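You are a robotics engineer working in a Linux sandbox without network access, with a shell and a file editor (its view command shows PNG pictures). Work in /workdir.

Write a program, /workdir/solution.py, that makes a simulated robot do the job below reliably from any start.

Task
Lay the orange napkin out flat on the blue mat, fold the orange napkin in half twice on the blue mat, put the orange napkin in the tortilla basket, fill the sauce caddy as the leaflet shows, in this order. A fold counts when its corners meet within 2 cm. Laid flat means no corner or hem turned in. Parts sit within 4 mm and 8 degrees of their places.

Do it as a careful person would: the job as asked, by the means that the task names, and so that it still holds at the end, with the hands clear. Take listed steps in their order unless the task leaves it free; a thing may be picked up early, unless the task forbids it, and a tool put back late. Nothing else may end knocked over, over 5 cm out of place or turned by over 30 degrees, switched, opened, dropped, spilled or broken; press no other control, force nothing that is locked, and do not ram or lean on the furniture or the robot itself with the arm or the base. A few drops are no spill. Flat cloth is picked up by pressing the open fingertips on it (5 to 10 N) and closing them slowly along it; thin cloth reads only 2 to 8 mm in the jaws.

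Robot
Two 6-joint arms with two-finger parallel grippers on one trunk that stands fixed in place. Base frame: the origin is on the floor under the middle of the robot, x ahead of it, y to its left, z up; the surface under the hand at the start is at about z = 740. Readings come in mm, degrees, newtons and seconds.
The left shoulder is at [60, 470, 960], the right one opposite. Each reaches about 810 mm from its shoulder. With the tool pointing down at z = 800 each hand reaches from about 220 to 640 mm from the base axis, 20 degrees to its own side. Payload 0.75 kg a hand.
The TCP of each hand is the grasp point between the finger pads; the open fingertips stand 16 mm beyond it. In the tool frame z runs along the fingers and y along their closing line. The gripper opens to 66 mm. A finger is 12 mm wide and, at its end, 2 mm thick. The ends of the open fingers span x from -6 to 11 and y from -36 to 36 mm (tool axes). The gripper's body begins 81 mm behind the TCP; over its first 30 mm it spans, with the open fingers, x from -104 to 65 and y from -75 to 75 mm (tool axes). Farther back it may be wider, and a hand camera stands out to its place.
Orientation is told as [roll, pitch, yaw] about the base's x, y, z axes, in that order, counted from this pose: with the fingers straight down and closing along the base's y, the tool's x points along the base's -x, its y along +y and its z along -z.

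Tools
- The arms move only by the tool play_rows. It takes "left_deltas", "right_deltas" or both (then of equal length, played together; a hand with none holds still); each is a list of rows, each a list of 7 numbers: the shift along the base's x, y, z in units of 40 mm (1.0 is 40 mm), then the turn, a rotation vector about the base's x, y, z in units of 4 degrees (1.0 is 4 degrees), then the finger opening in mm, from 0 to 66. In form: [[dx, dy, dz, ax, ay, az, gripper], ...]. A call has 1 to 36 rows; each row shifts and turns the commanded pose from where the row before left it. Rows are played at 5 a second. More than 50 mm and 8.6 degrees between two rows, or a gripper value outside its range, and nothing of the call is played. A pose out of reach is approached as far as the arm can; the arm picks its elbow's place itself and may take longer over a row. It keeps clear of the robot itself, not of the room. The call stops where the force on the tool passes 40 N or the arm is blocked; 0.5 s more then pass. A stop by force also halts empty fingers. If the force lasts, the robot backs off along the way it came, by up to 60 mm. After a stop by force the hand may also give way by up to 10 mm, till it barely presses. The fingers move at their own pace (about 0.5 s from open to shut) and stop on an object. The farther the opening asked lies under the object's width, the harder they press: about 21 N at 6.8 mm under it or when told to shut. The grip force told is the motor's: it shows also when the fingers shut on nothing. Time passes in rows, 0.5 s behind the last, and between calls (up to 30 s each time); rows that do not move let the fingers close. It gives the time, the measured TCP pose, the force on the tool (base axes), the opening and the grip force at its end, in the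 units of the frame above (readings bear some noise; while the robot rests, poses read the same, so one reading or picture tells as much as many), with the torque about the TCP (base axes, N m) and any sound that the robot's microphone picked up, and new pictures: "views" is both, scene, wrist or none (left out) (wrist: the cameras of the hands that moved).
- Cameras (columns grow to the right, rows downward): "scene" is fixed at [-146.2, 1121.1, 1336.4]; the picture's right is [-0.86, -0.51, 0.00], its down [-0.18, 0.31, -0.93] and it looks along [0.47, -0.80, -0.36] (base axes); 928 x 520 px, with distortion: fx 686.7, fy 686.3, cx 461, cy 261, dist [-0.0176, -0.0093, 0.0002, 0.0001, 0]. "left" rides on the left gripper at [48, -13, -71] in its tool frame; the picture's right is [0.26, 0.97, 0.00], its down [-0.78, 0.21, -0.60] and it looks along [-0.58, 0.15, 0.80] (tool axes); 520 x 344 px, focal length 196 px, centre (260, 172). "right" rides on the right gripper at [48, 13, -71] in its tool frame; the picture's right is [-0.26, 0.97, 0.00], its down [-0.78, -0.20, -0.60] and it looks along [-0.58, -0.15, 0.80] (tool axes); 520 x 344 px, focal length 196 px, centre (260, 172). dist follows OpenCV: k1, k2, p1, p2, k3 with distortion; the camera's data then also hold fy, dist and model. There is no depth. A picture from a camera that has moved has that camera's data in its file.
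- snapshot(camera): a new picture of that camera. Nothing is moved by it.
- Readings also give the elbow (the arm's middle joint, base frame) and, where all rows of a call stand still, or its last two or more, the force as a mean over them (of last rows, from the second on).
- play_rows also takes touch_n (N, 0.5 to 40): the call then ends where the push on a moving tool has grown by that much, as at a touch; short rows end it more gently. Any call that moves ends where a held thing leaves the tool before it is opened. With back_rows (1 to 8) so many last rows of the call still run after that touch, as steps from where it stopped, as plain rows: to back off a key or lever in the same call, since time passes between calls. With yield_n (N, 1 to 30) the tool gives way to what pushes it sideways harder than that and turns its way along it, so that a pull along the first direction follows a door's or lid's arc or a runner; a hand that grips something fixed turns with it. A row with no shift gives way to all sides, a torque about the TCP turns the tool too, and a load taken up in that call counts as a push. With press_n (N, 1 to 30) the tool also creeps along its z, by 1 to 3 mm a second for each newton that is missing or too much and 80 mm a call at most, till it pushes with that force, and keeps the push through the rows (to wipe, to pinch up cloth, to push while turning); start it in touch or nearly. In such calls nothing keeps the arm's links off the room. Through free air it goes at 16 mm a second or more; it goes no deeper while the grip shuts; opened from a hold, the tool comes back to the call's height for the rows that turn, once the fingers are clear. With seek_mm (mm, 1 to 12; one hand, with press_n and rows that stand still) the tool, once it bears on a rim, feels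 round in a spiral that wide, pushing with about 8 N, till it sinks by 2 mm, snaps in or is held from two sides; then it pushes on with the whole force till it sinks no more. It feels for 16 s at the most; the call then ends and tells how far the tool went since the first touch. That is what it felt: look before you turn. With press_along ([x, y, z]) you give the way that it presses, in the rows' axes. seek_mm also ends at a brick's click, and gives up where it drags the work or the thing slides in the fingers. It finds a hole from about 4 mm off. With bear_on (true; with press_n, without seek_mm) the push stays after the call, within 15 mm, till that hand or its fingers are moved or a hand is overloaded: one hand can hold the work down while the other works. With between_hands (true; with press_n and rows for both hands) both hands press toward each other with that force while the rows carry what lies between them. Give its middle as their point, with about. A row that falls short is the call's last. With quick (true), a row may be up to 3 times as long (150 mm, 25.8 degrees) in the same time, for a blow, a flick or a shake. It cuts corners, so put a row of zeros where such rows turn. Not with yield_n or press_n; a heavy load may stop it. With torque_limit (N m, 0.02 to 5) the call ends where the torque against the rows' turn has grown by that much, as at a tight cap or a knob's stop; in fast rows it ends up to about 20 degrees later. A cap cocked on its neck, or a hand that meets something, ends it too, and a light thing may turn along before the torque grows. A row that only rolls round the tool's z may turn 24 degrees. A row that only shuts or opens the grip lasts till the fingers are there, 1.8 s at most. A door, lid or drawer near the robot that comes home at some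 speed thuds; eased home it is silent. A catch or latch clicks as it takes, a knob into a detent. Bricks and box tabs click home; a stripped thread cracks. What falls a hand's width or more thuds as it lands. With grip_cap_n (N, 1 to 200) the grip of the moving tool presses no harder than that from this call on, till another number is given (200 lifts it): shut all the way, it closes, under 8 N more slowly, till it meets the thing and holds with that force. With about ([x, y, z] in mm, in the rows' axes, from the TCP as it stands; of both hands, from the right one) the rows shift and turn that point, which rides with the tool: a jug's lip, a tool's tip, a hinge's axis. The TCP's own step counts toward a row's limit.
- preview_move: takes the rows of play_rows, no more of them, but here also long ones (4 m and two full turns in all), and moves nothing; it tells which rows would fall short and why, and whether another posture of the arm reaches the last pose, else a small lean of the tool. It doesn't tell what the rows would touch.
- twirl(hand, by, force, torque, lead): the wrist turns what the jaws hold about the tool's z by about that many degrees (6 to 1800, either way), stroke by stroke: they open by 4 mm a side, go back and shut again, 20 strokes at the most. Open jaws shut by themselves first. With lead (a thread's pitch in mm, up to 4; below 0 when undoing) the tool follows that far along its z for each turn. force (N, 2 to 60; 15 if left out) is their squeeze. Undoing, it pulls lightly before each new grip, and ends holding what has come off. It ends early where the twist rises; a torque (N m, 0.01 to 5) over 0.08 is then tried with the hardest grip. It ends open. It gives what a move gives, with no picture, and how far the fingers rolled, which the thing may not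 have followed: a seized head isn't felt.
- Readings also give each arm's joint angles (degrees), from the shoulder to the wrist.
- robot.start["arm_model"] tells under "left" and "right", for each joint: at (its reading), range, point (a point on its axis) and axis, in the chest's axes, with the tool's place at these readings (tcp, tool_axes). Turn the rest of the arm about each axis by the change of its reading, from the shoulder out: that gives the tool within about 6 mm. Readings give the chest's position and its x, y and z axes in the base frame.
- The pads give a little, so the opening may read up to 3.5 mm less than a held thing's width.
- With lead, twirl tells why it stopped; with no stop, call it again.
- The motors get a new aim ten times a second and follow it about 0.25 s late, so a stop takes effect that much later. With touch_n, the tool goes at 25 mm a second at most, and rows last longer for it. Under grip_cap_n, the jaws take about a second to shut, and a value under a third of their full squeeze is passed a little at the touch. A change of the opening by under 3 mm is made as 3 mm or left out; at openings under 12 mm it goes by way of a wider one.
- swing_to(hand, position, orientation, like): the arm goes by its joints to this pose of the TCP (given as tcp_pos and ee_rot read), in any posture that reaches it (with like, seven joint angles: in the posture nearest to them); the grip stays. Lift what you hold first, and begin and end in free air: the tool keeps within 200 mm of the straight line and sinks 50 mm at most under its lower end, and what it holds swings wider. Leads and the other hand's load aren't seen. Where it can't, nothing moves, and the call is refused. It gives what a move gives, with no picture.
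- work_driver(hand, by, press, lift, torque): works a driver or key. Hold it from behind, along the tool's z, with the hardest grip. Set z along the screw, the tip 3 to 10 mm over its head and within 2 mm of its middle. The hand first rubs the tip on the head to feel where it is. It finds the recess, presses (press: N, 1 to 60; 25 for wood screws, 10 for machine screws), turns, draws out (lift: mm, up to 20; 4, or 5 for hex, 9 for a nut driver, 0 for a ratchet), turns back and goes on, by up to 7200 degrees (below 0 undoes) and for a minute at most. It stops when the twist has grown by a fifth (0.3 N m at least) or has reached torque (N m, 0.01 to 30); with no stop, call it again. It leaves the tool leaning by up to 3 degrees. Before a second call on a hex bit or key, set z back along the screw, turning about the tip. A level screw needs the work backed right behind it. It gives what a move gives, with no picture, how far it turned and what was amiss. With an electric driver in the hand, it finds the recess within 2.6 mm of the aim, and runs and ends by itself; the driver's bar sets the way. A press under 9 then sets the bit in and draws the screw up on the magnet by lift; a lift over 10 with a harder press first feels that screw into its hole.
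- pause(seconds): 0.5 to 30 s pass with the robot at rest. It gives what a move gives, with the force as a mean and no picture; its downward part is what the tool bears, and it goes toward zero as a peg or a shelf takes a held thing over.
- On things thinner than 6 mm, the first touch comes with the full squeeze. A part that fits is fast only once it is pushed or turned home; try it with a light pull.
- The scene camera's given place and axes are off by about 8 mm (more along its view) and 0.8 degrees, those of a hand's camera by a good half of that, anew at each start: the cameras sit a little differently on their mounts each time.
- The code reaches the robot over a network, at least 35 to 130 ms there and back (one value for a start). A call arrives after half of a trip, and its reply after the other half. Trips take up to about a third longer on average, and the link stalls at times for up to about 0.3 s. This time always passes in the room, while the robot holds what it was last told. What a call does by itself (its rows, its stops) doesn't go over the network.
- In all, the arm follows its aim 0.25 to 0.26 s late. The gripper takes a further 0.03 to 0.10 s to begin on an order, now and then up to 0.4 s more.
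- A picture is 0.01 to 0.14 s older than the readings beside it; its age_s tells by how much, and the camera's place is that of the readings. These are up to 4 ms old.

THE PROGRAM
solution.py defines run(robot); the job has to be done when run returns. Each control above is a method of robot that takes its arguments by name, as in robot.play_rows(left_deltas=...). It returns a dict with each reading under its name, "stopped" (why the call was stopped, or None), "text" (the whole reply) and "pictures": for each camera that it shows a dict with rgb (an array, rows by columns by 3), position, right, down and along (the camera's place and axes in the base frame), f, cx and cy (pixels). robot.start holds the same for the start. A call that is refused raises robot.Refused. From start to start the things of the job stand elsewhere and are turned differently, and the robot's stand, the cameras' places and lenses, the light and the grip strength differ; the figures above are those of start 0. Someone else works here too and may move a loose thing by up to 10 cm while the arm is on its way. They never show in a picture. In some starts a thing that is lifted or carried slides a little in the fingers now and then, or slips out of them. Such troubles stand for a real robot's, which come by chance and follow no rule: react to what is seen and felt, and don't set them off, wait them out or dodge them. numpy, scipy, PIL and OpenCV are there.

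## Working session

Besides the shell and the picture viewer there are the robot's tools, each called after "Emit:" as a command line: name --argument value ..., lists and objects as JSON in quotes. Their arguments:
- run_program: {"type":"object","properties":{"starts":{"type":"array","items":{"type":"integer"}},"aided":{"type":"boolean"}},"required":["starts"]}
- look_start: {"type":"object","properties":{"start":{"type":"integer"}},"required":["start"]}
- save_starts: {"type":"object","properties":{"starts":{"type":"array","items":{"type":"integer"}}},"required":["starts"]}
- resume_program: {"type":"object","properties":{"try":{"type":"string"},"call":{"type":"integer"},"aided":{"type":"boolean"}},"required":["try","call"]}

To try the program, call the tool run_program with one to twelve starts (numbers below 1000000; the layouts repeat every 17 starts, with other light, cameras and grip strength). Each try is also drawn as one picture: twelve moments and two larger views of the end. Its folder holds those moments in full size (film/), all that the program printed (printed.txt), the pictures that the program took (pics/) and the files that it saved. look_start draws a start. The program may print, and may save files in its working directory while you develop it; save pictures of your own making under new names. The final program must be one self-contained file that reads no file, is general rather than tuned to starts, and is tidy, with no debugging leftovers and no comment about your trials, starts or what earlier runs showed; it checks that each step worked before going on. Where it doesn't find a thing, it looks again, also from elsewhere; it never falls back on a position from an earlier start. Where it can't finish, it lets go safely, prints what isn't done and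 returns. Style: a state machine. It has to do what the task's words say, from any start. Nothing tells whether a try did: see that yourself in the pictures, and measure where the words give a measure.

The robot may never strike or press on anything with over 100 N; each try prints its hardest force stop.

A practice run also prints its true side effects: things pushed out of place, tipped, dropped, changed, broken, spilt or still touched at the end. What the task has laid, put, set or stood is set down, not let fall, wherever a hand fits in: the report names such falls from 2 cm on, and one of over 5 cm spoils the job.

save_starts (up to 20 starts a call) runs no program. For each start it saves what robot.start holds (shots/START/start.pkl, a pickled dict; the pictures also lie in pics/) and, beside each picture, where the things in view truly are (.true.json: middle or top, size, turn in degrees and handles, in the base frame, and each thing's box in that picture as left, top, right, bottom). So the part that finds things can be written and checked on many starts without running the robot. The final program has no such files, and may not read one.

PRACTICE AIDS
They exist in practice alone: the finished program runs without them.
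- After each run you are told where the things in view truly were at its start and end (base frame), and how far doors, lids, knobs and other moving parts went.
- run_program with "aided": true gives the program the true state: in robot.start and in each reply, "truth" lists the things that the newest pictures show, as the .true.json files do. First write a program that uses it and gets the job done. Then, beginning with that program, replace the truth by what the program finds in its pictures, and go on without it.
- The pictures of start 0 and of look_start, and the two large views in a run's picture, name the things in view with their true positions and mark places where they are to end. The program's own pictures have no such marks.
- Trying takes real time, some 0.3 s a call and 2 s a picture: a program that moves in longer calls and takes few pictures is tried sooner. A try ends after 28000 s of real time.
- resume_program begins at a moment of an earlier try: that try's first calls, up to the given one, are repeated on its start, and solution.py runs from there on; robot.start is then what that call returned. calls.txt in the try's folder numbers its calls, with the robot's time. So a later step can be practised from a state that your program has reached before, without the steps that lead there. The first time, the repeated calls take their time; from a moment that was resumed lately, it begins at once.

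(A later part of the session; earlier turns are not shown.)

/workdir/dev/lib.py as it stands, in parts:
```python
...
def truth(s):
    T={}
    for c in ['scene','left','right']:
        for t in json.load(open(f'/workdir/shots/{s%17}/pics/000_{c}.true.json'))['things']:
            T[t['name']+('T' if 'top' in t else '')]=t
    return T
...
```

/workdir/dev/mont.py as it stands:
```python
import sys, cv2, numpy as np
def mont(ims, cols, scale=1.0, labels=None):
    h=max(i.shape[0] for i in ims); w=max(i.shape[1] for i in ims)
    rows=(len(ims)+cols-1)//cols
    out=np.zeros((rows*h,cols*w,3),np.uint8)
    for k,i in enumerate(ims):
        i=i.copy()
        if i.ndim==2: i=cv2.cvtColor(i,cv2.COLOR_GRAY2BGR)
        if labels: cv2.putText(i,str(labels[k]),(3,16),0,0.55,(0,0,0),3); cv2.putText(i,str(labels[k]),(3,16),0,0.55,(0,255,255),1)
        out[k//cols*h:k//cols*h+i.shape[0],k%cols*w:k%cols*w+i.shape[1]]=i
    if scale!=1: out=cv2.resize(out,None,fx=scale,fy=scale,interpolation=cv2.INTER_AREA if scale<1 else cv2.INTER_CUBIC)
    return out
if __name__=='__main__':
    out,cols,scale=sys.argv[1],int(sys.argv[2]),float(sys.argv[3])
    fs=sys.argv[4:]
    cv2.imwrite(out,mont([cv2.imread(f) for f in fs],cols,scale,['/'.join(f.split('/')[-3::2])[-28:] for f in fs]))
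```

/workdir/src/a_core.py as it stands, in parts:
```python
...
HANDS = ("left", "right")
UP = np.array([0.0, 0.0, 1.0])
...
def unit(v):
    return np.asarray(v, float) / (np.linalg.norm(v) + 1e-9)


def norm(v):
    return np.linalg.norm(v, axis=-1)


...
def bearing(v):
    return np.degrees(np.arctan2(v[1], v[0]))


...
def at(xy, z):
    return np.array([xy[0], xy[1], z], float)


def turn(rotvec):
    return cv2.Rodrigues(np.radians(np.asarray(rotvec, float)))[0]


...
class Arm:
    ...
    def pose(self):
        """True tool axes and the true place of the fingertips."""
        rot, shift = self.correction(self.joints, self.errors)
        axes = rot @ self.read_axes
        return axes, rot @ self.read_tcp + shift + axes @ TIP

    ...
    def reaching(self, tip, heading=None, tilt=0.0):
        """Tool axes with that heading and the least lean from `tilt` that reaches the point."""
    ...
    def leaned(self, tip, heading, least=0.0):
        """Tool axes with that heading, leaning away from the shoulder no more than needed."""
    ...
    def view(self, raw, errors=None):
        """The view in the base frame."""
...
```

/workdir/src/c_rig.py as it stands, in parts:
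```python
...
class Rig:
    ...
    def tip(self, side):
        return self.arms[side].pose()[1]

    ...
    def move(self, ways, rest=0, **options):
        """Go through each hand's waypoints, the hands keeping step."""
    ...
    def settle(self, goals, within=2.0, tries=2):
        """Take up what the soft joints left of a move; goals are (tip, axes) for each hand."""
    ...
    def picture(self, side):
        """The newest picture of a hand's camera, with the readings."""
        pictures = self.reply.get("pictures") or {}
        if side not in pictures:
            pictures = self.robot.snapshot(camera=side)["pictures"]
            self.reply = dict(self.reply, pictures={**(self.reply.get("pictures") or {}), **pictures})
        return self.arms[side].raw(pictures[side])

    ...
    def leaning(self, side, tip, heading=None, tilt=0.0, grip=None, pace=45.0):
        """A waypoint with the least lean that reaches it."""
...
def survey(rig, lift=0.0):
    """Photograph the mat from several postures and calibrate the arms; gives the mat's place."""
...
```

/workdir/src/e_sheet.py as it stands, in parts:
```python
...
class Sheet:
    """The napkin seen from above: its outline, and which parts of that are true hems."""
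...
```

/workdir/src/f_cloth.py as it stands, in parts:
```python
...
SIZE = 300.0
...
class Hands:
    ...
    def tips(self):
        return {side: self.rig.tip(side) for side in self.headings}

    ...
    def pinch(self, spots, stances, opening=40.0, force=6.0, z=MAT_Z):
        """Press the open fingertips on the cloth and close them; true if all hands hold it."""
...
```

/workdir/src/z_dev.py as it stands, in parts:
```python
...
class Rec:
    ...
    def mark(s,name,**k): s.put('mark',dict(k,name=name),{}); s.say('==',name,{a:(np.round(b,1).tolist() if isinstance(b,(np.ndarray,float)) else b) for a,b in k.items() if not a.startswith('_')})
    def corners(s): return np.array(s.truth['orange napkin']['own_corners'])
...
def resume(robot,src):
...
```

```bash
cd /workdir; cat src/e_sheet.py src/f_cloth.py src/z_dev.py
```

```text
# ---------------------------------------------------------------- the napkin as it lies

CELL = 2.0          # size of a cell of the top view
MARGINS = (23.0, 35.0)    # from a hem to the middle of the first pale stripe


class Sheet:
    """The napkin seen from above: its outline, and which parts of that are true hems."""

    def __init__(self, views, centre, half=280.0, z=MAT_Z + 1.5):
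        steps = np.arange(-half, half + 1, CELL)
        self.origin = np.asarray(centre[:2]) - half
        grid = np.stack(np.meshgrid(steps + centre[0], steps + centre[1], [z]), -1)[:, :, 0]
        warmth, pale, weight = [], [], []
        for view in views:
            pixels = view.project(grid)
            image = balanced(view)
            red, green, blue = (sample(image[..., c], pixels) + 3 for c in range(3))
            sharpness = norm(view.project(grid + [1, 0, 0]) - pixels) * norm(
                view.project(grid + [0, 1, 0]) - pixels)
            weight.append(view.sees(pixels) * (red + green + blue > 110) * sharpness ** 2)
            warmth.append(np.minimum((red - blue) / (red + blue) + 0.12,
                                     (red - green) / (red + green) + 0.035))
            pale.append(np.minimum(green / red, 1))
        weight = np.array(weight)
        self.known = weight.sum(0) > 0
        self.pale = (weight * pale).sum(0) / (weight.sum(0) + 1e-12)
        warmth = np.where(weight > 0, warmth, 1).min(0)
        self.mask = self.largest_piece(self.known & (warmth > 0))
        self.area = self.mask.sum() * CELL ** 2
        if self.area > 0:
            self.middle = self.place(np.argwhere(self.mask)[:, ::-1].mean(0))
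            self.trace()

    def place(self, cells):
        return self.origin + CELL * np.asarray(cells)

    def read(self, image, points):
        return sample(image.astype(np.float32), (points - self.origin) / CELL)

    def largest_piece(self, cloth):
        """The piece with the most orange and pale in it, with its holes filled."""
        cloth = cv2.morphologyEx(cloth.astype(np.uint8), cv2.MORPH_OPEN, np.ones((2, 2)))
        count, labels = cv2.connectedComponents(cloth)
        orange = np.bincount(labels[self.pale < 0.68], minlength=count)
        orange[0] = 0
        mask = np.zeros_like(cloth)
        if orange.max() * CELL ** 2 > 2500:
            piece = (labels == orange.argmax()).astype(np.uint8)
            cv2.drawContours(mask, cv2.findContours(piece, cv2.RETR_EXTERNAL, 1)[0], -1, 1, -1)
        return mask

    def trace(self):
        """The outline at even steps, anticlockwise; its bends, hems and tips."""
        fine = cv2.resize(cv2.GaussianBlur(self.mask * 255, (0, 0), 0.8), None, fx=2, fy=2)
        contour = max(cv2.findContours((fine > 127).astype(np.uint8), cv2.RETR_EXTERNAL, 1)[0], key=len)
        points = self.place((contour[::-1, 0] - 0.5) / 2)
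        points = gaussian_filter1d(points, 1.5, axis=0, mode="wrap")
        way = np.r_[0, np.cumsum(norm(np.diff(points, axis=0)))]
        even = np.arange(0, way[-1], CELL)
        self.outline = np.column_stack([np.interp(even, way, part) for part in points.T])
        ahead = np.roll(self.outline, -12, 0) - self.outline
        behind = self.outline - np.roll(self.outline, 12, 0)
        self.bend = wrap(bearing(ahead.T) - bearing(behind.T))
        self.hem = self.find_hems()
        peaks = (self.bend == maximum_filter1d(self.bend, 21, mode="wrap")) & (self.bend > 28)
        self.tips = np.flatnonzero(peaks)

    def find_hems(self):
        """A hem has a stripe running beside it at the right distance; a crease mostly has not."""
        tangent = np.roll(self.outline, -7, 0) - np.roll(self.outline, 7, 0)
        tangent /= norm(tangent)[:, None] + 1e-9
        inward = across(tangent.T).T
        depths = np.arange(7, 52, 2.0)
        points = (self.outline[:, None, None] + depths[:, None, None] * inward[:, None, None]
                  + np.linspace(-14, 14, 8)[:, None] * tangent[:, None, None])
        profile = np.percentile(self.read(self.pale, points), 30, axis=2)
        inside = self.read(self.mask, points).mean((1, 2)) > 0.8
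        dark, light = np.percentile(self.pale[self.mask > 0], [20, 92])
        stripe = np.max([profile[:, np.abs(off) <= 2].max(1) - np.maximum(
            profile[:, (off <= -10) & (off > -26)].mean(1), profile[:, off >= 10].mean(1))
            for off in depths - np.array(MARGINS)[:, None]], 0)
        hem = inside & (stripe > 0.45 * (light - dark))
        return median_filter(hem.astype(np.uint8), 11, mode="wrap") > 0


def balanced(view):
    """The picture with the camera's colour cast taken out, judged by the green table."""
    image = view.rgb.astype(np.float32)
    table = is_table(smooth(view.rgb)) & (view.free > 0) & (image.max(2) < 250)
    if table.sum() < 2000:
        return image
    colour = np.median(image[table], 0)
    return image * TABLE_COLOUR * colour[1] / colour


TABLE_COLOUR = np.array([0.82, 1.0, 0.77], np.float32)


def inner_point(sheet, index, depth):
    """The point that lies so far inside a tip of the outline, and the way in."""
    tip = sheet.outline[index]
    cells = sheet.place(np.argwhere(sheet.mask)[:, ::-1])
    inward = unit(cells[norm(cells - tip) < 45].mean(0) - tip)
    return tip + depth * inward, inward


# ---------------------------------------------------------------- handling cloth

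SIZE = 300.0
CREEP = 3.5    # a hand slides so far outward as it starts to press


class Hands:
    """Pinching, carrying and laying down cloth with one hand or both."""

    def __init__(self, rig, room):
        self.rig, self.room = rig, room
        self.headings = {}    # of the hands that hold cloth

    def tips(self):
        return {side: self.rig.tip(side) for side in self.headings}

    def survey(self):
        """Both hands rise over the mat; gives their views."""
        x, y = self.room.mat[:2]
        ways = {}
        for side, arm in self.rig.arms.items():
            tip, axes = at([x - 65, y + 165 * arm.sign], 1020), tool(-100 * arm.sign, 4)
            tip[:2] -= max(arm.stretch(axes, tip) - WRIST_REACH, 0) * 1.4 * along(arm.outward(tip))
            ways[side] = [self.raised(side), pose(tip, axes, OPEN)]
        return self.rig.look(ways)

    def raised(self, side, z=900.0):
        """A waypoint straight over the hand."""
        axes, tip = self.rig.arms[side].pose()
        if tip[2] > z - 20:
            return pose()
        return self.over(side, tip, axes, z)

    def over(self, side, tip, axes, z, grip=None):
        """A waypoint over that pose, leaning further if it is out of reach."""
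        arm, tip = self.rig.arms[side], at(tip, z)
        while arm.stretch(axes, tip) > WRIST_REACH and axes[2, 2] < -0.3:
            axes = turn(at(-across(along(arm.outward(tip))), 0) * 2) @ axes
        return pose(tip, axes, grip)

    def plan_pinch(self, spots, opening, strict=25.0):
        """Stances for spots, {hand: (point, heading)}; None if there are none."""
        return self.room.together({side: self.room.stances(side, at(xy, MAT_Z), heading, opening, strict)
                                   for side, (xy, heading) in spots.items()})

    def pinch(self, spots, stances, opening=40.0, force=6.0, z=MAT_Z):
        """Press the open fingertips on the cloth and close them; true if all hands hold it."""
        rig = self.rig
        goals = {side: (at(xy - CREEP * along(rig.arms[side].outward(xy)), z), stances[side][2])
                 for side, (xy, _) in spots.items()}
        rig.move({side: [self.over(side, tip, axes, 890, opening), pose(tip + 45 * UP, axes),
                         pose(tip + 18 * UP, pace=20)] for side, (tip, axes) in goals.items()})
        rig.move({side: pose(tip + 5 * UP, axes, pace=7) for side, (tip, axes) in goals.items()})
        grips = [opening] * 4 + list(np.linspace(opening, 0, 6)[1:]) + [0, 0]
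        for _ in range(3):
            rows = [[0.008 * (-1) ** k, 0, 0, 0, 0, 0, grip] for k, grip in enumerate(grips)]
            stopped = rig.play({side: rows for side in goals}, press_n=force, press_along=[0, 0, -1])
            widest = max(rig.arms[side].width for side in goals)
            if not stopped or widest < 8:
                break
            grips = [widest] + list(np.arange(widest - 8, 0, -8)) + [0, 0, 0]
        self.headings = {side: stances[side][1] for side in goals}
        return self.holding()

    def holding(self):
        return all(self.rig.arms[side].width > 0.4 for side in self.headings)

    def carry(self, path, least=0.0, **options):
        """Take the held cloth through ({hand: point}, pace) waypoints; true if it is still held."""
        ways = {side: [] for side in self.headings}
        for tips, pace in path:
            axes = self.room.carrying(tips, self.headings, least)
            for side in ways:
                ways[side].append(pose(tips[side], axes[side], pace=pace))
        self.rig.move(ways, **options)
        return self.holding()

    def shake(self, step, times=3):
        swings = [0.5] + [-1, 1] * times
        swings[-1] = 0.5
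        rows = [[*np.multiply(step, swing) / 40, 0, 0, 0, 0] for swing in swings] + [[0] * 7] * 2
        self.rig.play({side: rows for side in self.headings}, quick=True)

    def release(self, opening=36.0):
        """Open where the hands are, then draw them up."""
        rig, tips = self.rig, self.tips()
        rig.move({side: [pose(grip=opening), pose(tip + 6 * UP, pace=6), pose(tip + 40 * UP, pace=20)]
                  for side, tip in tips.items()})
        self.headings = {}


# ======== development harness ========
import pickle, os, time, sys, re, traceback
class Rec:
    def __init__(s, robot):
        s._r=robot; s.start=robot.start; s.Refused=robot.Refused; s.truth={}; s.n=0; s.f=open('log.pkl','wb'); s.txt=open('dev.txt','w',buffering=1); s.t=0
        s.num=int(re.search(r'start(\d+)',os.getcwd()).group(1)); s.keep('start',{},robot.start)
    def keep(s,name,k,r):
        for t in r.get('truth',[]) or []: s.truth[t['name']+('T' if 'top' in t else '')]=t
        q=dict(r); q['pictures']={c:dict(p,rgb=cv2.imencode('.png',p['rgb'])[1].tobytes() if False else cv2.imencode('.jpg',p['rgb'][...,::-1],[cv2.IMWRITE_JPEG_QUALITY,98,cv2.IMWRITE_JPEG_SAMPLING_FACTOR,cv2.IMWRITE_JPEG_SAMPLING_FACTOR_444])[1].tobytes()) for c,p in (r.get('pictures') or {}).items()}
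        s.put(name,k,q)
    def put(s,name,k,q): pickle.dump((s.n,name,k,q),s.f); s.f.flush()
    def say(s,*a): print(*a,file=s.txt)
    def mark(s,name,**k): s.put('mark',dict(k,name=name),{}); s.say('==',name,{a:(np.round(b,1).tolist() if isinstance(b,(np.ndarray,float)) else b) for a,b in k.items() if not a.startswith('_')})
    def corners(s): return np.array(s.truth['orange napkin']['own_corners'])
    def __getattr__(s,name):
        def f(**k):
            t=time.time(); r=getattr(s._r,name)(**k); s.n+=1; s.keep(name,k,r); s.t=r.get('t') or s.t
            n=[x for x in r.get('truth',[]) or [] if 'napkin' in x['name']]
            s.say(s.n,name[:5],'w%.0f'%(time.time()-t),'t',r.get('t'),{a:b for a,b in k.items() if 'deltas' not in a and a!='views'} or '',r.get('stopped') or '',
                  *['%s %s %s F%s w%s'%(h[0],np.round(r[h+'_tcp_pos']).astype(int),np.round(r[h+'_ee_rot']).astype(int),np.round(r[h+'_force']).astype(int),r[h+'_gripper_width']) for h in HANDS if h+'_deltas' in k and h+'_tcp_pos' in r],
                  'C %s %s'%(str(np.array(n[0]['own_corners'],int).tolist()).replace(' ',''),n[0]['lies_open']) if n else '', r.get('sound') or '')
            return r
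        return f
def watch(robot,rig,room):
    "logs the least gaps along every move"
    old=rig.move
    def move(ways,**k):
        W={s:(w if isinstance(w,list) else [w]) for s,w in ways.items()}; P={s:a.pose() for s,a in rig.arms.items()}; ga=gr=999
        for n in range(max(map(len,W.values()))):
            Q=dict(P)
            for s,w in W.items():
                if n<len(w): Q[s]=(P[s][0] if w[n][1] is None else w[n][1],P[s][1] if w[n][0] is None else np.array(w[n][0],float))
            for u in np.linspace(0,1,7)[1:]:
                B=[rig.arms[s].balls(turn(turn_of(Q[s][0]@P[s][0].T)*u)@P[s][0],P[s][1]+(Q[s][1]-P[s][1])*u,40) for s in HANDS]
                ga=min(ga,room.apart(*B)); gr=min(gr,room.gap(B[0]),room.gap(B[1]))
            P=Q
        if ga<15 or gr<5: robot.say('   !! gap arms %.0f room %.0f'%(ga,gr))
        return old(ways,**k)
    rig.move=move
def resume(robot,src):
    "rig and room for a resumed try, with the calibration of the earlier one"
    import glob
    L=[]; f=open(glob.glob(f'/workdir/runs/{src}')[0]+'/log.pkl','rb')
    while True:
        try: L.append(pickle.load(f))
        except Exception: break
    cal=[k for n,name,k,r in L if name=='mark' and '_arms' in k][-1]
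    st=dict(L[0][3]); st.update({k:v for k,v in robot.start.items() if k!='arm_model'}); robot.start=st
    robot=Rec(robot)
    for t in L[0][3].get('truth',[]): robot.truth.setdefault(t['name']+('T' if 'top' in t else ''),t)
    rig=Rig(robot)
    for h in HANDS: rig.arms[h].errors=cal['_arms'][h]; rig.arms[h].grip=rig.arms[h].width if rig.arms[h].width>10 else 0
    robot.mark('cal',mat=cal['mat'],_arms=cal['_arms'])
    room=Room(rig.arms,cal['mat']); watch(robot,rig,room)
    for k,t in robot.truth.items():
        if 'bottle' in k or 'shaker' in k: room.posts[k]=(*t['centre'][:2],18,t['foot_top_z'][1])
    robot.run=int(re.search(r'/(\d+)_start',os.getcwd()).group(1))
    return robot,rig,room,Hands(rig,room)
```

```bash
cd /workdir; cat src/b_calib.py; cat dev/build.sh dev/e2.py dev/e3.py
```

```text
# ---------------------------------------------------------------- calibration

def smooth(rgb, sigma=0.8):
    return cv2.GaussianBlur(rgb.astype(np.float32), (0, 0), sigma)


def is_mat(image):
    red, green, blue = np.moveaxis(image, -1, 0)
    return (blue - green > 0.13 * blue) & (blue - red > 0.3 * blue) & (blue > 35)


def is_table(image):
    red, green, blue = np.moveaxis(image, -1, 0)
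    return (green > 1.05 * red) & (green > 1.04 * blue) & (green > 40)


def mat_border(rgb):
    """Sub-pixel points on the border between the mat and the table."""
    image = smooth(rgb)
    mat, table = is_mat(image), is_table(image)
    tint = image[..., 2] - image[..., 1]
    outlines = cv2.findContours(mat.astype(np.uint8), cv2.RETR_EXTERNAL, cv2.CHAIN_APPROX_NONE)[0]
    outlines = [c[::3, 0] for c in outlines if cv2.contourArea(c) > 1200]
    if not outlines:
        return np.zeros((0, 2))
    points = np.vstack(outlines)
    slope_y, slope_x = np.gradient(cv2.GaussianBlur(tint, (0, 0), 1.5))
    outward = -np.stack([slope_x, slope_y], -1)[points[:, 1], points[:, 0]]
    outward /= norm(outward)[:, None] + 1e-9
    steps = np.linspace(-5, 5, 21)
    lines = points[:, None] + steps[:, None] * outward[:, None]
    good = np.all((lines > 1) & (lines < np.array(rgb.shape[1::-1]) - 2), axis=(1, 2))
    good &= (sample(mat * 1.0, lines[:, 0]) > 0.9) & (sample(table * 1.0, lines[:, -1]) > 0.9)
    profile = sample(tint, lines[good])
    inner, outer = profile[:, :3].mean(1, keepdims=True), profile[:, -3:].mean(1, keepdims=True)
    offset = np.trapezoid((profile - outer) / (inner - outer), steps, axis=1) - 5
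    return points[good] + offset[:, None] * outward[good]


def mat_distance(points, mat):
    """Signed distance from the mat's border; `mat` is x, y and turn."""
    beyond = np.abs((points - mat[:2]) @ turn2(mat[2])) - (MAT_HALF - 10)
    return norm(np.maximum(beyond, 0)) + np.minimum(beyond.max(-1), 0) - 10


def finger_probes(corners):
    """Points on the outline's edges (pixels), their outward normals and their edges' numbers."""
    shares = [np.linspace(0.1, 0.95, 14), np.linspace(0.3, 0.7, 4), np.linspace(0.05, 0.9, 14)]
    points, normals, edges = [], [], []
    for finger, edge in itertools.product(range(2), range(3)):
        a, b = corners[finger, edge:edge + 2]
        normal = unit(across(b - a))
        normal *= np.sign(normal @ (a - corners[finger].mean(0)))
        points.append(a + shares[edge][:, None] * (b - a))
        normals += [normal] * len(shares[edge])
        edges += [(finger, edge)] * len(shares[edge])
    return np.vstack(points), np.array(normals), np.array(edges)


def finger_misses(arm, raw, errors, found):
    points, edges = found
    corners = arm.mounted(raw, errors).project(arm.fingers())
    a, b = corners[edges[:, 0], edges[:, 1]], corners[edges[:, 0], edges[:, 1] + 1]
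    return ((points - a) * across((b - a).T).T).sum(1) / norm(b - a)


def find_fingers(arm, raws):
    """Fit the camera's seat on the hand to the open fingers; gives the outline points used."""
    # The fingers are what stays dark in every picture.
    grey = smooth(np.mean([raw["rgb"].mean(2) for raw in raws], 0), 0.7)
    colour = smooth(np.mean([np.ptp(smooth(raw["rgb"]), axis=2) for raw in raws], 0), 0.7)
    image = grey + 2 * colour
    seat = arm.mounted(raws[0], arm.errors)
    fingers = arm.fingers()
    normals = finger_probes(seat.project(fingers))[1]
    shares = np.linspace(0.1, 0.9, 6)[:, None, None, None]
    solid = (fingers[:, :3] + shares * np.diff(fingers, axis=1)).reshape(-1, 3)
    sides = np.tile(normals[[0, 14, 18, 32, 46, 50]], (len(shares), 1))
    grid = np.array(list(itertools.product(np.arange(-16, 16.1, 1.6), repeat=3)))
    pixels = seat.project(solid - grid[:, None])
    outer, inner = sample(image, pixels + 4 * sides), sample(image, pixels - 3 * sides)
    arm.errors[12:15] = grid[np.clip((outer - inner) / (outer + inner), -0.1, 0.3).sum(1).argmax()]
    for reach in (7, 4, 3):
        probes, normals, edges = finger_probes(arm.mounted(raws[0], arm.errors).project(fingers))
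        steps = np.arange(-reach, reach + 0.1, 0.25)
        profile = sample(grey if reach == 3 else image,
                         probes[:, None] + steps[:, None] * normals[:, None])
        rise = profile[:, 8:] - profile[:, :-8]
        weight = np.maximum(rise - 0.6 * rise.max(1, keepdims=True), 0) + 1e-9
        offset = (weight * steps[4:-4]).sum(1) / weight.sum(1)
        clear = rise.max(1) > 8
        found = (probes + offset[:, None] * normals)[clear], edges[clear]

        def misses(seat_errors):
            errors = np.r_[np.zeros(9), seat_errors]
            return np.r_[finger_misses(arm, raws[0], errors, found) / 0.7,
                         seat_errors / Arm.SPREAD[9:]]

        arm.errors[9:] = least_squares(misses, arm.errors[9:], loss="soft_l1").x
    return found


def calibrate(arms, raws):
    """Fit both arms' errors and the mat's place; gives the mat and the typical miss in pixels."""
    outlines = {side: find_fingers(arms[side], raws[side]) for side in HANDS}
    borders = {side: [mat_border(raw["rgb"]) for raw in raws[side]] for side in HANDS}

    def spots(side, errors, step=(0, 0)):
        return np.vstack([arms[side].view(raw, errors).on_plane(border + step, MAT_Z)
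                          for raw, border in zip(raws[side], borders[side])])

    seen = np.vstack([spots(side, arms[side].errors) for side in HANDS])
    seen = seen[norm(seen - np.median(seen, 0)) < 450] if len(seen) else seen
    if len(seen) < 200:
        return None, np.inf

    # Gauss-Newton steps under a robust weight that narrows.
    values = np.r_[arms["left"].errors, arms["right"].errors,
                   np.percentile(seen, [4, 96], axis=0).mean(0), 0.0]
    prior = 0.5 / np.r_[Arm.SPREAD, Arm.SPREAD, np.inf, np.inf, 1.0]
    for width in (20, 12, 8, 5, 3, 1.5, 0.8, 0.5, 0.5):
        normal, gradient, typical = np.diag(prior ** 2), prior ** 2 * values, []
        for number, side in enumerate(HANDS):
            own = np.r_[15 * number:15 * number + 15, 30:33]
            here, right, below = (mat_distance(spots(side, values[own][:15], step), values[30:])
                                  for step in ([0, 0], [1, 0], [0, 1]))
            pixel = np.maximum(np.hypot(right - here, below - here), 0.8)
            near = np.abs(here) < 20 + 3 * width

            def misses(own_values):
                errors, mat = own_values[:15], own_values[15:]
                return np.r_[(mat_distance(spots(side, errors), mat) / pixel)[near],
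                             2 * finger_misses(arms[side], raws[side][0], errors, outlines[side])]

            now = misses(values[own])
            jacobian = np.column_stack([(misses(values[own] + step) - now) / 0.01
                                        for step in 0.01 * np.eye(18)])
            weight = 1 / (1 + (now / width) ** 2)
            normal[np.ix_(own, own)] += jacobian.T @ (weight[:, None] * jacobian)
            gradient[own] += jacobian.T @ (weight * now)
            typical.append(np.median(np.abs(here / pixel)))
        values = values - np.linalg.solve(normal, gradient)
    arms["left"].errors, arms["right"].errors = values[:15], values[15:30]
    return values[30:], max(typical)
#!/bin/bash
# build.sh [experiment file] : dev build;  build.sh final : clean build
cd /workdir
if [ "$1" == final ]; then cat src/[a-y]_*.py > solution.py; else cat src/[a-y]_*.py src/z_dev.py $1 > solution.py; fi
python3 -m py_compile solution.py && wc -l solution.py
def hem_side(sh,i,j):
    n=len(sh.outline); best=0
    for a,b in ((i,j),(j,i)):
        idx=np.arange(a,a+(b-a)%n)%n; chord=norm(sh.outline[a]-sh.outline[b])
        if len(idx)*CELL<1.15*chord: best=max(best,sh.hem[idx].sum()*CELL)
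    return best
def cornerness(sh,i):
    n=len(sh.outline); k=np.arange(8,26)
    a,b=sh.hem[(i+k)%n].mean(),sh.hem[(i-k)%n].mean()
    return (max(a,b)*0.4+min(a,b)*0.6)*(abs(sh.bend[i]-88)<30)+0.3*min(sh.bend[i]/90,1.2)
def one_hand(robot,H,sh,v,first):
    rig,room=H.rig,H.room; mx,my=room.mat[:2]
    order=sorted(sh.tips,key=lambda i:-(norm(sh.outline[i]-sh.middle)+80*cornerness(sh,i)))
    for i in order:
        xy,inw=inner_point(sh,i,22)
        for side in (['left'] if first or xy[1]>my-40 else ['right']):
            spots={side:(xy,bearing(inw))}; st=H.plan_pinch(spots,40,45)
        if st: break
    else: return
    robot.mark('one',side=side,xy=xy,h=st[side][1])
    if not H.pinch(spots,st): H.release(); return
    g=rig.arms[side].sign; H.headings[side]=-45*g
    t=rig.tip(side)
    if not H.carry([({side:at(t,900)},45),({side:at([mx+20,my+g*170],1170)},45)]): H.release(); return
    if v%3==1: H.shake([0,0,70])
    if v%3==2: H.shake([60,60*g,0])
    a,b=np.array([mx-170,my-g*90]),np.array([mx+135,my+g*150])
    H.carry([({side:at(a,1170)},45),({side:at(a+(b-a)*.15,1090)},35),({side:at(a+(b-a)*.6,900)},40),({side:at(b,752)},40)])
    H.release()
def two_hands(robot,H,sh,v):
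    rig,room=H.rig,H.room; mx,my=room.mat[:2]
    cand=[]
    for i,j in itertools.combinations(sh.tips,2):
        d=norm(sh.outline[i]-sh.outline[j])
        if d<140: continue
        hem=hem_side(sh,i,j); u=unit(sh.outline[i]-sh.outline[j])
        cand.append((hem+100*(cornerness(sh,i)+cornerness(sh,j))+0.3*min(d,300)-1.5*max(d-310,0)+20*abs(u[1]),i,j,hem,d))
    for score,i,j,hem,d in sorted(cand,reverse=True)[:8]:
        P=[inner_point(sh,k,20) for k in (i,j)]
        best=None
        for a,b in (P,P[::-1]):
            psi=wrap(90-bearing(a[0]-b[0]))
            if abs(psi)>112: continue
            spots={'left':(a[0],bearing(a[1])),'right':(b[0],bearing(b[1]))}; st=H.plan_pinch(spots,36,35)
            if st:
                c=st['left'][0]+st['right'][0]+(psi/70)**2
                if best is None or c<best[0]: best=(c,spots,st,psi)
        if best: break
    else: return False
    c,spots,st,psi=best; a,b=spots['left'][0],spots['right'][0]
    way=1 if (turn2(psi)@(sh.middle-(a+b)/2))[0]<0 else -1
    sure=hem>180 and d>240
    if not sure or v%4==3: way=1
    robot.mark('two',a=a,b=b,hem=hem,d=d,psi=psi,way=way,h=np.array([st[s][1] for s in HANDS]),cost=c)
    if not H.pinch(spots,st,36): H.release(); return True
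    T=H.tips(); half=norm(T['left']-T['right'])/2; yc=my+20
    def both(x,z,half): return {s:np.array([x,yc+arm.sign*half,z]) for s,arm in rig.arms.items()}
    H.carry([({s:at(t,860) for s,t in T.items()},45)])
    for s in HANDS: H.headings[s]+=psi
    xs=mx-120 if way>0 else mx+60
    if not H.carry([(both(xs,1120,half-12),45)]): H.release(); return True
    rig.move({s:pose(rig.tip(s)+[0,arm.sign*10,0],pace=5) for s,arm in rig.arms.items()})
    reach=165-norm(rig.tip('left')-rig.tip('right'))/2
    if reach>2:
        n=int(np.ceil(reach/5)); rig.play({s:[[0,arm.sign*reach/n/40,0,0,0,0,0]]*n for s,arm in rig.arms.items()},touch_n=4+2*(v//6%2))
    half=norm(rig.tip('left')-rig.tip('right'))/2; robot.mark('taut',span=2*half); robot.snapshot(camera='scene')
    half-=4
    if v%3==1: H.shake([0,0,60],2)
    if v%3==2: H.shake([80,0,0],2)
    xe=mx-10+way*(SIZE/2-14)
    if way>0: path=[(both(xe-420,1120,half),45),(both(xe-210,935,half),40),(both(xe-40,778,half),40),(both(xe,750,half),20)]
    else: path=[(both(mx+200,1060,half),45),(both(xe+170,895,half),40),(both(xe+40,778,half),40),(both(xe,750,half),20)]
    H.carry(path); robot.mark('down'); H.release()
    return True
def begin(robot):
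    robot=Rec(robot); rig=Rig(robot)
    mat=survey(rig); robot.mark('cal',mat=mat,_arms={h:a.errors for h,a in rig.arms.items()})
    room=Room(rig.arms,mat); H=Hands(rig,room); watch(robot,rig,room)
    for k,t in robot.truth.items():
        if 'bottle' in k or 'shaker' in k: room.posts[k]=(*t['centre'][:2],18,t['foot_top_z'][1])
    return robot,rig,room,H
def look(robot,H):
    V=H.survey(); sh=Sheet(V,H.room.mat); robot.mark('look',area=sh.area/SIZE**2*100); return sh
def run(robot):
    robot,rig,room,H=begin(robot); v=robot.num; mat=room.mat
    for k in range(5):
        if k: sh=look(robot,H)
        if not k or not sh.area:
            V=rig.look({'left':rig.leaning('left',[560,350,930],-10,-5,OPEN),'right':rig.leaning('right',[330,-250,1000],50,10)})
            sh=Sheet(V[:1],[640,320],half=200,z=750); robot.mark('heap',area=sh.area/SIZE**2*100)
            one_hand(robot,H,sh,v,True); continue
        c=robot.corners()
        if robot.truth['orange napkin']['lies_open']>.97: break
        if not two_hands(robot,H,sh,v): one_hand(robot,H,sh,v,False)
    else: look(robot,H)
def look(robot,H):
    V=H.survey(); sh=Sheet(V,H.room.mat); robot.mark('look',area=sh.area/SIZE**2*100); return sh
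def report(robot,name):
    c=robot.corners(); D=norm(c[:,None]-c[None]); print(name,c.astype(int).tolist(),'pairs',np.sort(D[np.triu_indices(4,1)]).round().tolist(),robot.truth['orange napkin']['lies_open'])
def quad(sh):
    "corners near-left, near-right, far-right, far-left"
    return np.array([sh.outline[(sh.outline@d).argmax()] for d in ([-1,1],[-1,-1],[1,-1],[1,1])])

VAR={7:dict(way=1,h=0,w=30,off=(7,20),t0=40,t1=0,z=28,short=14),
8:dict(way=-1,h=0,w=30,off=(7,20),t0=0,t1=65,z=28,short=14),
9:dict(way=1,h=-90,w=20,off=(13,10),t0=0,t1=0,z=12,short=0),
10:dict(way=1,h=-90,w=32,off=(9,10),t0=0,t1=0,z=12,short=0),
11:dict(way=1,h=-45,w=30,off=(17,17),t0=30,t1=0,z=20,short=8,yaw=90)}
def run(robot):
    robot,rig,room,H=resume(robot,'005_start8'); P=VAR[robot.run]; print(P)
    sh=Sheet([rig.view(s) for s in HANDS],room.mat); robot.mark('look'); Q=quad(sh)
    way=P['way']
    src=dict(zip(HANDS,Q[[0,1]] if way>0 else Q[[3,2]])); dst=dict(zip(HANDS,Q[[3,2]] if way>0 else Q[[0,1]]))
    spots={};st={}
    for s,a in rig.arms.items():
        h=P['h']*a.sign; xy=src[s]+np.array([way,-a.sign])*P['off']; spots[s]=(xy,h); st[s]=(0,h,a.reaching(at(xy,742),h,P['t0']))
    print('held',H.pinch(spots,st,P['w'])); T=H.tips(); print({s:(T[s][:2]-spots[s][0]).round(1) for s in HANDS})
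    for s in HANDS: rig.picture(s)
    goal={s:dst[s]+(T[s][:2]-src[s])*[-1,1]-[way*P['short'],0] for s in HANDS}
    over=norm(goal['left']-goal['right'])-norm(T['left']-T['right'])
    for s,a in rig.arms.items(): goal[s][1]-=a.sign*over/2
    ways={s:[] for s in HANDS}
    for u,z,pace in((.06,25,20),(.3,85,30),(.55,100,30),(.85,55,30),(1,P['z'],15)):
        for s,a in rig.arms.items():
            p=at(T[s][:2]+(goal[s]-T[s][:2])*u,742+z); h=st[s][1]+P.get('yaw',0)*a.sign*min(u*1.2,1); t=P['t0']+(P['t1']-P['t0'])*min(u*1.6,1)
            ways[s].append(pose(p,a.leaned(p,h,max(t,0) if 'yaw' not in P else 0) if P['h'] else a.reaching(p,h,t),pace=pace))
    rig.move(ways); rig.settle({s:ways[s][-1][:2] for s in HANDS},tries=1); print('w',[a.width for a in rig.arms.values()])
    for s in HANDS: rig.picture(s)
    robot.mark('down'); report(robot,'down')
    H.release(40)
    look(robot,H); report(robot,'end')
```

```bash
cd /workdir; cat dev/lib.py dev/show.py dev/fv.py dev/pinches.py; cat runs/010_start8/dev.txt; ls runs/010_start8 shots/0 shots/0/pics; cat shots/0/pics/*scene.true.json
```

```text
import glob, pickle, json, sys, os
def load(pat='/workdir/src/[a-y]_*.py'):
    g={}
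    for f in sorted(glob.glob(pat)): exec(compile(open(f).read(),f,'exec'),g)
    return g
globals().update({k:v for k,v in load().items() if not k.startswith('__')})
sys.path.insert(0,'/workdir/dev')
from mont import mont
np.set_printoptions(precision=1,suppress=True,linewidth=200)
def start_of(s): return pickle.load(open(f'/workdir/shots/{s}/start.pkl','rb'))
def truth(s):
    T={}
    for c in ['scene','left','right']:
        for t in json.load(open(f'/workdir/shots/{s%17}/pics/000_{c}.true.json'))['things']:
            T[t['name']+('T' if 'top' in t else '')]=t
    return T
def read_log(d):
    f=open(glob.glob(f'/workdir/runs/{d}')[0]+'/log.pkl','rb'); L=[]
    while True:
        try: L.append(pickle.load(f))
        except Exception: return L
def dec(p): return dict(p,rgb=np.ascontiguousarray(cv2.imdecode(np.frombuffer(p['rgb'],np.uint8),1)[...,::-1]))
class Run:
    "replays a log: views[(call,cam)], marks"
    def __init__(s,d):
        s.dir=glob.glob(f'/workdir/runs/{d}')[0]; s.L=read_log(d); s.num=int(s.dir.split('start')[1].split('_')[0]); s.marks=[(n,k) for n,name,k,r in s.L if name=='mark']
        cal=[k for n,k in s.marks if '_arms' in k]
        st=s.L[0][3]
        if 'arm_model' not in st: st=start_of(s.num%17)
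        s.arms={h:Arm(h,st) for h in HANDS}
        if cal:
            for h in HANDS: s.arms[h].errors=cal[-1]['_arms'][h]
            s.mat=cal[-1]['mat']
        s.raws={}; s.corners={}; s.replies={}; s.poses={}; c=None
        for n,name,k,r in s.L:
            if name=='mark': continue
            s.replies[n]=r
            if 'left_tcp_pos' in r:
                for a in s.arms.values(): a.note(r)
            s.poses[n]={h:a.pose() for h,a in s.arms.items()}
            for t in r.get('truth') or []:
                if 'napkin' in t['name']: c=np.array(t['own_corners'])
            s.corners[n]=c
            for cam,p in r['pictures'].items(): s.raws[n,cam]=s.arms[cam].raw(p) if cam in HANDS else p
    def view(s,n,cam):
        p=dec(s.raws[n,cam])
        return s.arms[cam].view(p) if cam in HANDS else View(p,np.c_[p['right'],p['down'],p['along']],p['position'])
    def bgr(s,n,cam): return np.ascontiguousarray(dec(s.raws[n,cam])['rgb'][...,::-1])
    def at(s,name): return [n for n,k in s.marks if k['name']==name]
def topview(v,x0=200,x1=720,y0=-320,y1=280,res=1.5,z=744):
    X,Y=np.meshgrid(np.arange(x1,x0,-res),np.arange(y1,y0,-res),indexing='ij')
    px=v.project(np.stack([X,Y,np.full_like(X,z)],-1)).astype(np.float32)
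    im=cv2.remap(np.ascontiguousarray(v.rgb[...,::-1]),px[...,0],px[...,1],cv2.INTER_LINEAR)
    return im,(lambda p:(int(round((y1-p[1])/res)),int(round((x1-p[0])/res))))
def draw_sheet(sh,views,corners=None,res=1.4,half=250,extra=None):
    c=sh.origin+ (sh.mask.shape[0]-1)*CELL/2
    acc=0;W=0
    X,Y=np.meshgrid(np.arange(c[0]+half,c[0]-half,-res),np.arange(c[1]+half,c[1]-half,-res),indexing='ij'); G=np.stack([X,Y,X*0+743.5],-1)
    for v in views:
        px=v.project(G); w=v.sees(px)*(norm(v.project(G+[1,0,0])-px)*norm(v.project(G+[0,1,0])-px))**4; px=px.astype(np.float32)
        acc=acc+w[...,None]*cv2.remap(np.ascontiguousarray(v.rgb[...,::-1]),px[...,0],px[...,1],cv2.INTER_LINEAR); W=W+w
    im=(acc/(W[...,None]+1e-15)).astype(np.uint8); f=lambda p:(int(round((c[1]+half-p[1])/res)),int(round((c[0]+half-p[0])/res)))
    if sh.area:
        for p,h in zip(sh.outline,sh.hem): cv2.circle(im,f(p),1 if h else 0,(0,255,0) if h else (0,0,0),-1)
        for i in sh.tips: cv2.circle(im,f(sh.outline[i]),2,(255,255,0),-1)
    if corners is not None:
        for p in corners: cv2.circle(im,f(p),4,(0,0,255),1)
    for p in (extra if extra is not None else []): cv2.drawMarker(im,f(p),(255,0,255),cv2.MARKER_CROSS,12,2)
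    return im
exec(open('/workdir/dev/lib.py').read())
def panels(d,res=1.9):
    r=Run(d); ims=[];lab=[]; M=r.marks
    for q,(n,k) in enumerate(M):
        if k['name'] not in('look','heap'): continue
        ks=[x for x in r.raws if x[0]==n and x[1] in HANDS]; V=[r.view(*x) for x in ks]
        if k['name']=='heap': V=V[:1]; sh=Sheet(V,[640,320],half=200,z=750)
        else: sh=Sheet(V,r.mat)
        nx=M[q+1][1] if q+1<len(M) else {}
        ex=[nx[z] for z in('a','b','xy') if z in nx]
        ims.append(draw_sheet(sh,V,r.corners[n],res=res,extra=ex))
        tt=[m for _,m in M[q+1:q+3] if m['name']=='taut']
        lab.append('%d #%d %.0f%% '%(r.num,n,sh.area/841)+('w%d'%nx['way'] if 'way' in nx else '')+(' s%.0f'%tt[0]['span'] if tt else ''))
    return ims,lab
if __name__=='__main__':
    pre=sys.argv[1]; rows=[panels(f'{pre}_start{s}') for s in sys.argv[2:]]; c=min(8,max(len(i) for i,l in rows)); I=[];Lb=[]
    for i,l in rows:
        p=(-len(i))%c; I+=i+[i[0]*0]*p; Lb+=l+['']*p
    cv2.imwrite('/workdir/tmp/a.png',mont(I,c,1,Lb))
exec(open('/workdir/dev/lib.py').read())
ims=[];lab=[]
for d in sys.argv[1:]:
    r=Run(d+'_start*')
    for n in r.at('down'):
        for h in HANDS:
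            ks=[k for k in r.raws if k[1]==h and n-2<=k[0]<=n]
            ims.append(r.bgr(*ks[-1])[20:320,80:440] if ks else np.zeros((300,360,3),np.uint8)); lab.append(d)
        m=[x for x in r.at('look') if x>n][0]
        for h in HANDS:
            c=r.corners[m].mean(0)
            im,f=topview(r.view(m,h),x0=r.mat[0]-190,x1=r.mat[0]+190,y0=r.mat[1]-200,y1=r.mat[1]+220,res=1.2)
            for p in r.corners[m]: cv2.circle(im,f(p),3,(0,0,0),1)
            ims.append(im); lab.append('')
cv2.imwrite('tmp/a.png',mont(ims,4,1,lab))
exec(open('/workdir/dev/lib.py').read())
for s in sys.argv[2:]:
    r=Run(f'{sys.argv[1]}_start{s}')
    C={n:(k,q) for n,name,k,q in r.L if name=='play_rows'}
    for n,(k,q) in C.items():
        if 'press_n' not in k: continue
        out=[]
        for h in HANDS:
            if h+'_deltas' not in k: continue
            ax,tip=r.poses[n][h]; W=[C[m][1][h+'_gripper_width'] for m in range(n,n+5) if m in C]
            c=r.corners[n-3]; d=norm(c[:,:2]-tip[:2]).min()
            out.append('%s z%.0f/%.0f tilt%.0f roll%.0f dc%.0f Fz%.0f drift%.0f w%s'%(h[0],r.poses[n-1][h][1][2],tip[2],np.degrees(np.arccos(-ax[2,2])),np.degrees(ax[2,1]),d,q[h+'_force'][2],norm((tip-r.poses[n-1][h][1])[:2]),W[:4]))
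        print(s,n,'%.1fs'%(q['t']-C[n-1][1]['t']),' | '.join(out),(q['stopped'] or '')[11:35])
== cal {'mat': [434.4, -23.0, -0.1]}
== look {}
1 play_ w5 t 111.0   l [301 129 781] [  2   0 -94] F[ 1 -1  2] w32.0 r [ 301 -124  781] [-3 -1 93] F[1 0 2] w31.8 C [[574,139,750],[285,137,743],[291,-138,754],[573,-157,743]] 0.95 
2 play_ w5 t 112.1   l [297 130 758] [  0   1 -94] F[-2  3  2] w32.0 r [ 294 -126  759] [-1  0 93] F[-1 -2  1] w31.8 C [[574,139,750],[285,137,743],[287,-144,754],[573,-157,743]] 0.95 
3 play_ w25 t 117.1 {'press_n': 6.0, 'press_along': [0, 0, -1]}  l [300 127 758] [  1   0 -94] F[0 1 8] w1.4 r [ 296 -123  759] [-1  0 93] F[-2 -3  5] w1.6 C [[573,139,750],[300,134,743],[298,-147,750],[569,-157,743]] 0.93 
4 snaps w2 t None {'camera': 'left'}  C [[573,139,750],[300,134,743],[298,-147,750],[569,-157,743]] 0.93 
5 snaps w1 t None {'camera': 'right'}  C [[573,139,750],[300,134,743],[298,-147,750],[569,-157,743]] 0.93 
6 play_ w26 t 121.2   l [559 119 759] [  6  -2 -94] F[-9  6  5] w1.4 r [ 562 -129  765] [-6 -3 93] F[-8 -5  5] w1.5 C [[573,139,743],[561,123,743],[563,-151,755],[566,-158,743]] 0.45 
7 play_ w8 t 122.3   l [571 122 762] [  7  -3 -94] F[-9  6  1] w1.4 r [ 568 -130  766] [-7 -3 93] F[3 3 1] w1.5 C [[572,139,745],[573,127,746],[569,-152,755],[566,-158,743]] 0.45 
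8 snaps w1 t None {'camera': 'left'}  C [[572,139,745],[573,127,746],[569,-152,755],[566,-158,743]] 0.45 
9 snaps w2 t None {'camera': 'right'}  C [[572,139,745],[573,127,746],[569,-152,755],[566,-158,743]] 0.45 
== down {}
10 play_ w11 t 124.6   l [568 126 784] [  6  -2 -94] F[-1  1 -3] w40.4 r [ 566 -135  787] [-5 -2 93] F[ 3  3 -2] w39.5 C [[571,139,744],[575,126,757],[579,-153,760],[566,-158,743]] 0.46 
11 play_ w7 t 127.5   l [ 388  133 1052] [   2   -4 -103] F[ 6 -5  3] w66.0 r [ 385 -182 1051] [ -3  -4 101] F[4 3 1] w65.5 C [[571,139,744],[575,126,757],[579,-153,760],[566,-158,743]] 0.46 
== look {'area': 47.6}
runs/010_start8:
calls.txt
dev.txt
film
film.png
log.pkl
pics
printed.txt
solution.py

shots/0:
pics
start.pkl

shots/0/pics:
000_left.json
000_left.png
000_left.true.json
000_right.json
000_right.png
000_right.true.json
000_scene.json
000_scene.png
000_scene.true.json
{"time_s": 0.0, "things": [{"name": "orange napkin", "centre": [616.0, 375.0, 756.0], "corners": [[562.0, 455.0, 754.0], [517.0, 399.0, 744.0], [633.0, 275.0, 747.0], [736.0, 383.0, 749.0]], "top_z": 792.0, "own_corners": [[530.0, 439.0, 758.0], [594.0, 327.0, 742.0], [627.0, 339.0, 783.0], [661.0, 456.0, 741.0]], "lies_open": 0.29, "box": [232, 344, 337, 403]}, {"name": "blue mat", "top": [435.0, -25.0, 742.0], "size": [400.0, 380.0], "yaw": -90.0}, {"name": "tortilla basket", "top": [364.0, 324.0, 745.0], "size": [210.0, 210.0], "yaw": -99.0}, {"name": "sauce caddy", "centre": [503.0, -440.0, 770.0], "size": [196.0, 128.0, 60.0], "yaw": -93.0, "tilt": 0, "foot_top_z": [740.0, 800.0], "box": [506, 218, 566, 265]}, {"name": "red sauce bottle", "centre": [370.0, -510.0, 801.0], "size": [36.0, 36.0, 122.0], "yaw": -91.0, "tilt": 0, "foot_top_z": [740.0, 862.0]}, {"name": "green sauce bottle", "centre":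 [376.0, -275.0, 801.0], "size": [36.0, 36.0, 122.0], "yaw": -39.0, "tilt": 0, "foot_top_z": [740.0, 862.0], "box": [560, 228, 572, 282]}, {"name": "yellow sauce bottle", "centre": [331.0, -442.0, 801.0], "size": [36.0, 36.0, 122.0], "yaw": -48.0, "tilt": 0, "foot_top_z": [740.0, 862.0], "box": [610, 212, 619, 259]}, {"name": "salt shaker", "centre": [441.0, -279.0, 774.0], "size": [36.0, 36.0, 68.0], "yaw": 178.0, "tilt": 0, "foot_top_z": [740.0, 808.0], "box": [535, 245, 551, 276]}, {"name": "pepper shaker", "centre": [265.0, -353.0, 774.0], "size": [36.0, 36.0, 68.0], "yaw": -121.0, "tilt": 0, "foot_top_z": [740.0, 808.0], "box": [617, 248, 635, 279]}, {"name": "chili shaker", "centre": [279.0, -272.0, 774.0], "size": [36.0, 36.0, 68.0], "yaw": -51.0, "tilt": 0, "foot_top_z": [740.0, 808.0], "box": [612, 259, 619, 290]}, {"name": "tortilla basket", "centre": [364.0, 324.0, 757.0], "size": [220.0, 220.0, 35.0], "yaw": -99.0, "tilt": 0, "foot_top_z": [740.0, 775.0], "box": [341, 343, 527, 460]}]}
```

View /workdir/start0/pics/000_scene.png

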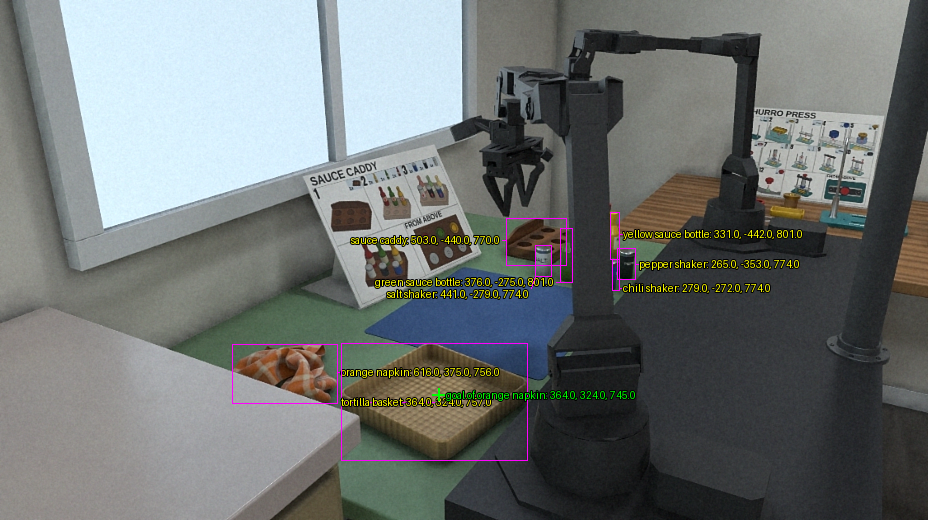

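```bash
cd /workdir; cat > dev/e4.py <<'EOF'
def look(robot,H):
    V=H.survey(); sh=Sheet(V,H.room.mat); robot.mark('look',area=sh.area/SIZE**2*100); return sh
def report(robot,name):
    c=robot.corners(); D=norm(c[:,None]-c[None]); print(name,c.astype(int).tolist(),'pairs',np.sort(D[np.triu_indices(4,1)]).round().tolist(),robot.truth['orange napkin']['lies_open'])
def quad(sh):
    "corners near-left, near-right, far-right, far-left"
    return np.array([sh.outline[(sh.outline@d).argmax()] for d in ([-1,1],[-1,-1],[1,-1],[1,1])])
VAR={12:dict(roll=0,rel='sweep',over=0,zs=(20,55,65,40)),
13:dict(roll=30,rel='draw',over=25,zs=(25,85,100,55)),
14:dict(roll=0,rel='pat',over=0,zs=(30,100,130,90))}
def letgo(robot,H,out,rel):
    rig=H.rig; T=H.tips(); out=at(out,0)
    if rel=='sweep':
        rig.move({s:[pose(at(t,747),grip=30,pace=6),pose(),pose(at(t,747)+36*out,pace=12),pose(at(t,790)+50*out,pace=25)] for s,t in T.items()})
    if rel=='draw':
        rig.move({s:[pose(grip=22),pose(),pose(t+25*out+4*UP,pace=10),pose(at(t,790)+50*out,pace=25)] for s,t in T.items()})
    if rel=='pat':
        rig.move({s:[pose(grip=36),pose(t+6*UP,pace=6),pose(t+35*UP,pace=20),pose(t+35*UP-22*out,grip=0),pose(),pose(at(t,750)-14*out,pace=15),pose(at(t,744)+6*out,pace=7),pose(at(t,790)+20*out,pace=20)] for s,t in T.items()})
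    H.headings={}
def run(robot):
    robot,rig,room,H=resume(robot,'005_start8'); P=VAR[robot.run]; print(P)
    sh=Sheet([rig.view(s) for s in HANDS],room.mat); robot.mark('look'); Q=quad(sh)
    way=-1
    src=dict(zip(HANDS,Q[[3,2]])); dst=dict(zip(HANDS,Q[[0,1]]))
    spots={};st={}
    for s,a in rig.arms.items():
        h=-90*a.sign; xy=src[s]+np.array([way*9,-a.sign*10]); spots[s]=(xy,h); st[s]=(0,h,a.reaching(at(xy,742),h,0))
    print('held',H.pinch(spots,st,32)); T=H.tips(); report(robot,'pinched')
    goal={s:dst[s]+(T[s][:2]-src[s])*[-1,1] for s in HANDS}
    over=norm(goal['left']-goal['right'])-norm(T['left']-T['right'])
    for s,a in rig.arms.items(): goal[s][1]-=a.sign*over/2
    ways={s:[] for s in HANDS}
    for u,z,pace in((.06,25,20),(.3,85,30),(.55,100,30),(.85,55,30),(1,10,15)):
        for s,a in rig.arms.items():
            p=at(T[s][:2]+(goal[s]-T[s][:2])*u,742+z); ax=a.reaching(p,st[s][1],0)
            ways[s].append(pose(p,turn([0,-P['roll']*u,0])@ax,pace=pace))
    rig.move(ways); rig.settle({s:ways[s][-1][:2] for s in HANDS},tries=1); print('w',[a.width for a in rig.arms.values()])
    for s in HANDS: rig.picture(s)
    robot.mark('down'); report(robot,'down')
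    letgo(robot,H,[-1,0],P['rel'])
    sh=look(robot,H); report(robot,'end1'); Q=quad(sh)
    a=rig.arms['right']; src=(Q[1]+Q[2])/2; dst=(Q[0]+Q[3])/2; d=unit(dst-src); h=bearing(d)-90
    rig.move({'left':rig.leaning('left',[380,330,900],-80,25)})
    spots={'right':(src+9*d,h)}; st={'right':(0,h,a.reaching(at(src,742),h,0))}
    print('held',H.pinch(spots,st,32)); t=rig.tip('right')[:2]; rig.picture('right'); report(robot,'pinched2')
    goal=dst-d*((t-src)@d); W=[]
    path=list(zip((.06,.3,.55,.85),P['zs']))
    path+=[(1+P['over']/280,30),(1,10)] if P['over'] else [(1,10)]
    for u,z in path:
        p=at(t+(goal-t)*u,742+z); W.append(pose(p,a.leaned(p,h),pace=25))
    rig.move({'right':W[:3]}); robot.snapshot(camera='scene'); rig.picture('left'); robot.mark('mid')
    rig.move({'right':W[3:]}); rig.settle({'right':W[-1][:2]},tries=1); print('w',a.width)
    for s in HANDS: rig.picture(s)
    robot.mark('down'); report(robot,'down2')
    letgo(robot,H,d,'sweep' if P['rel']=='sweep' else 'draw')
    sh=look(robot,H); report(robot,'end2')
EOF
dev/build.sh dev/e4.py
```

```text
949 solution.py
```

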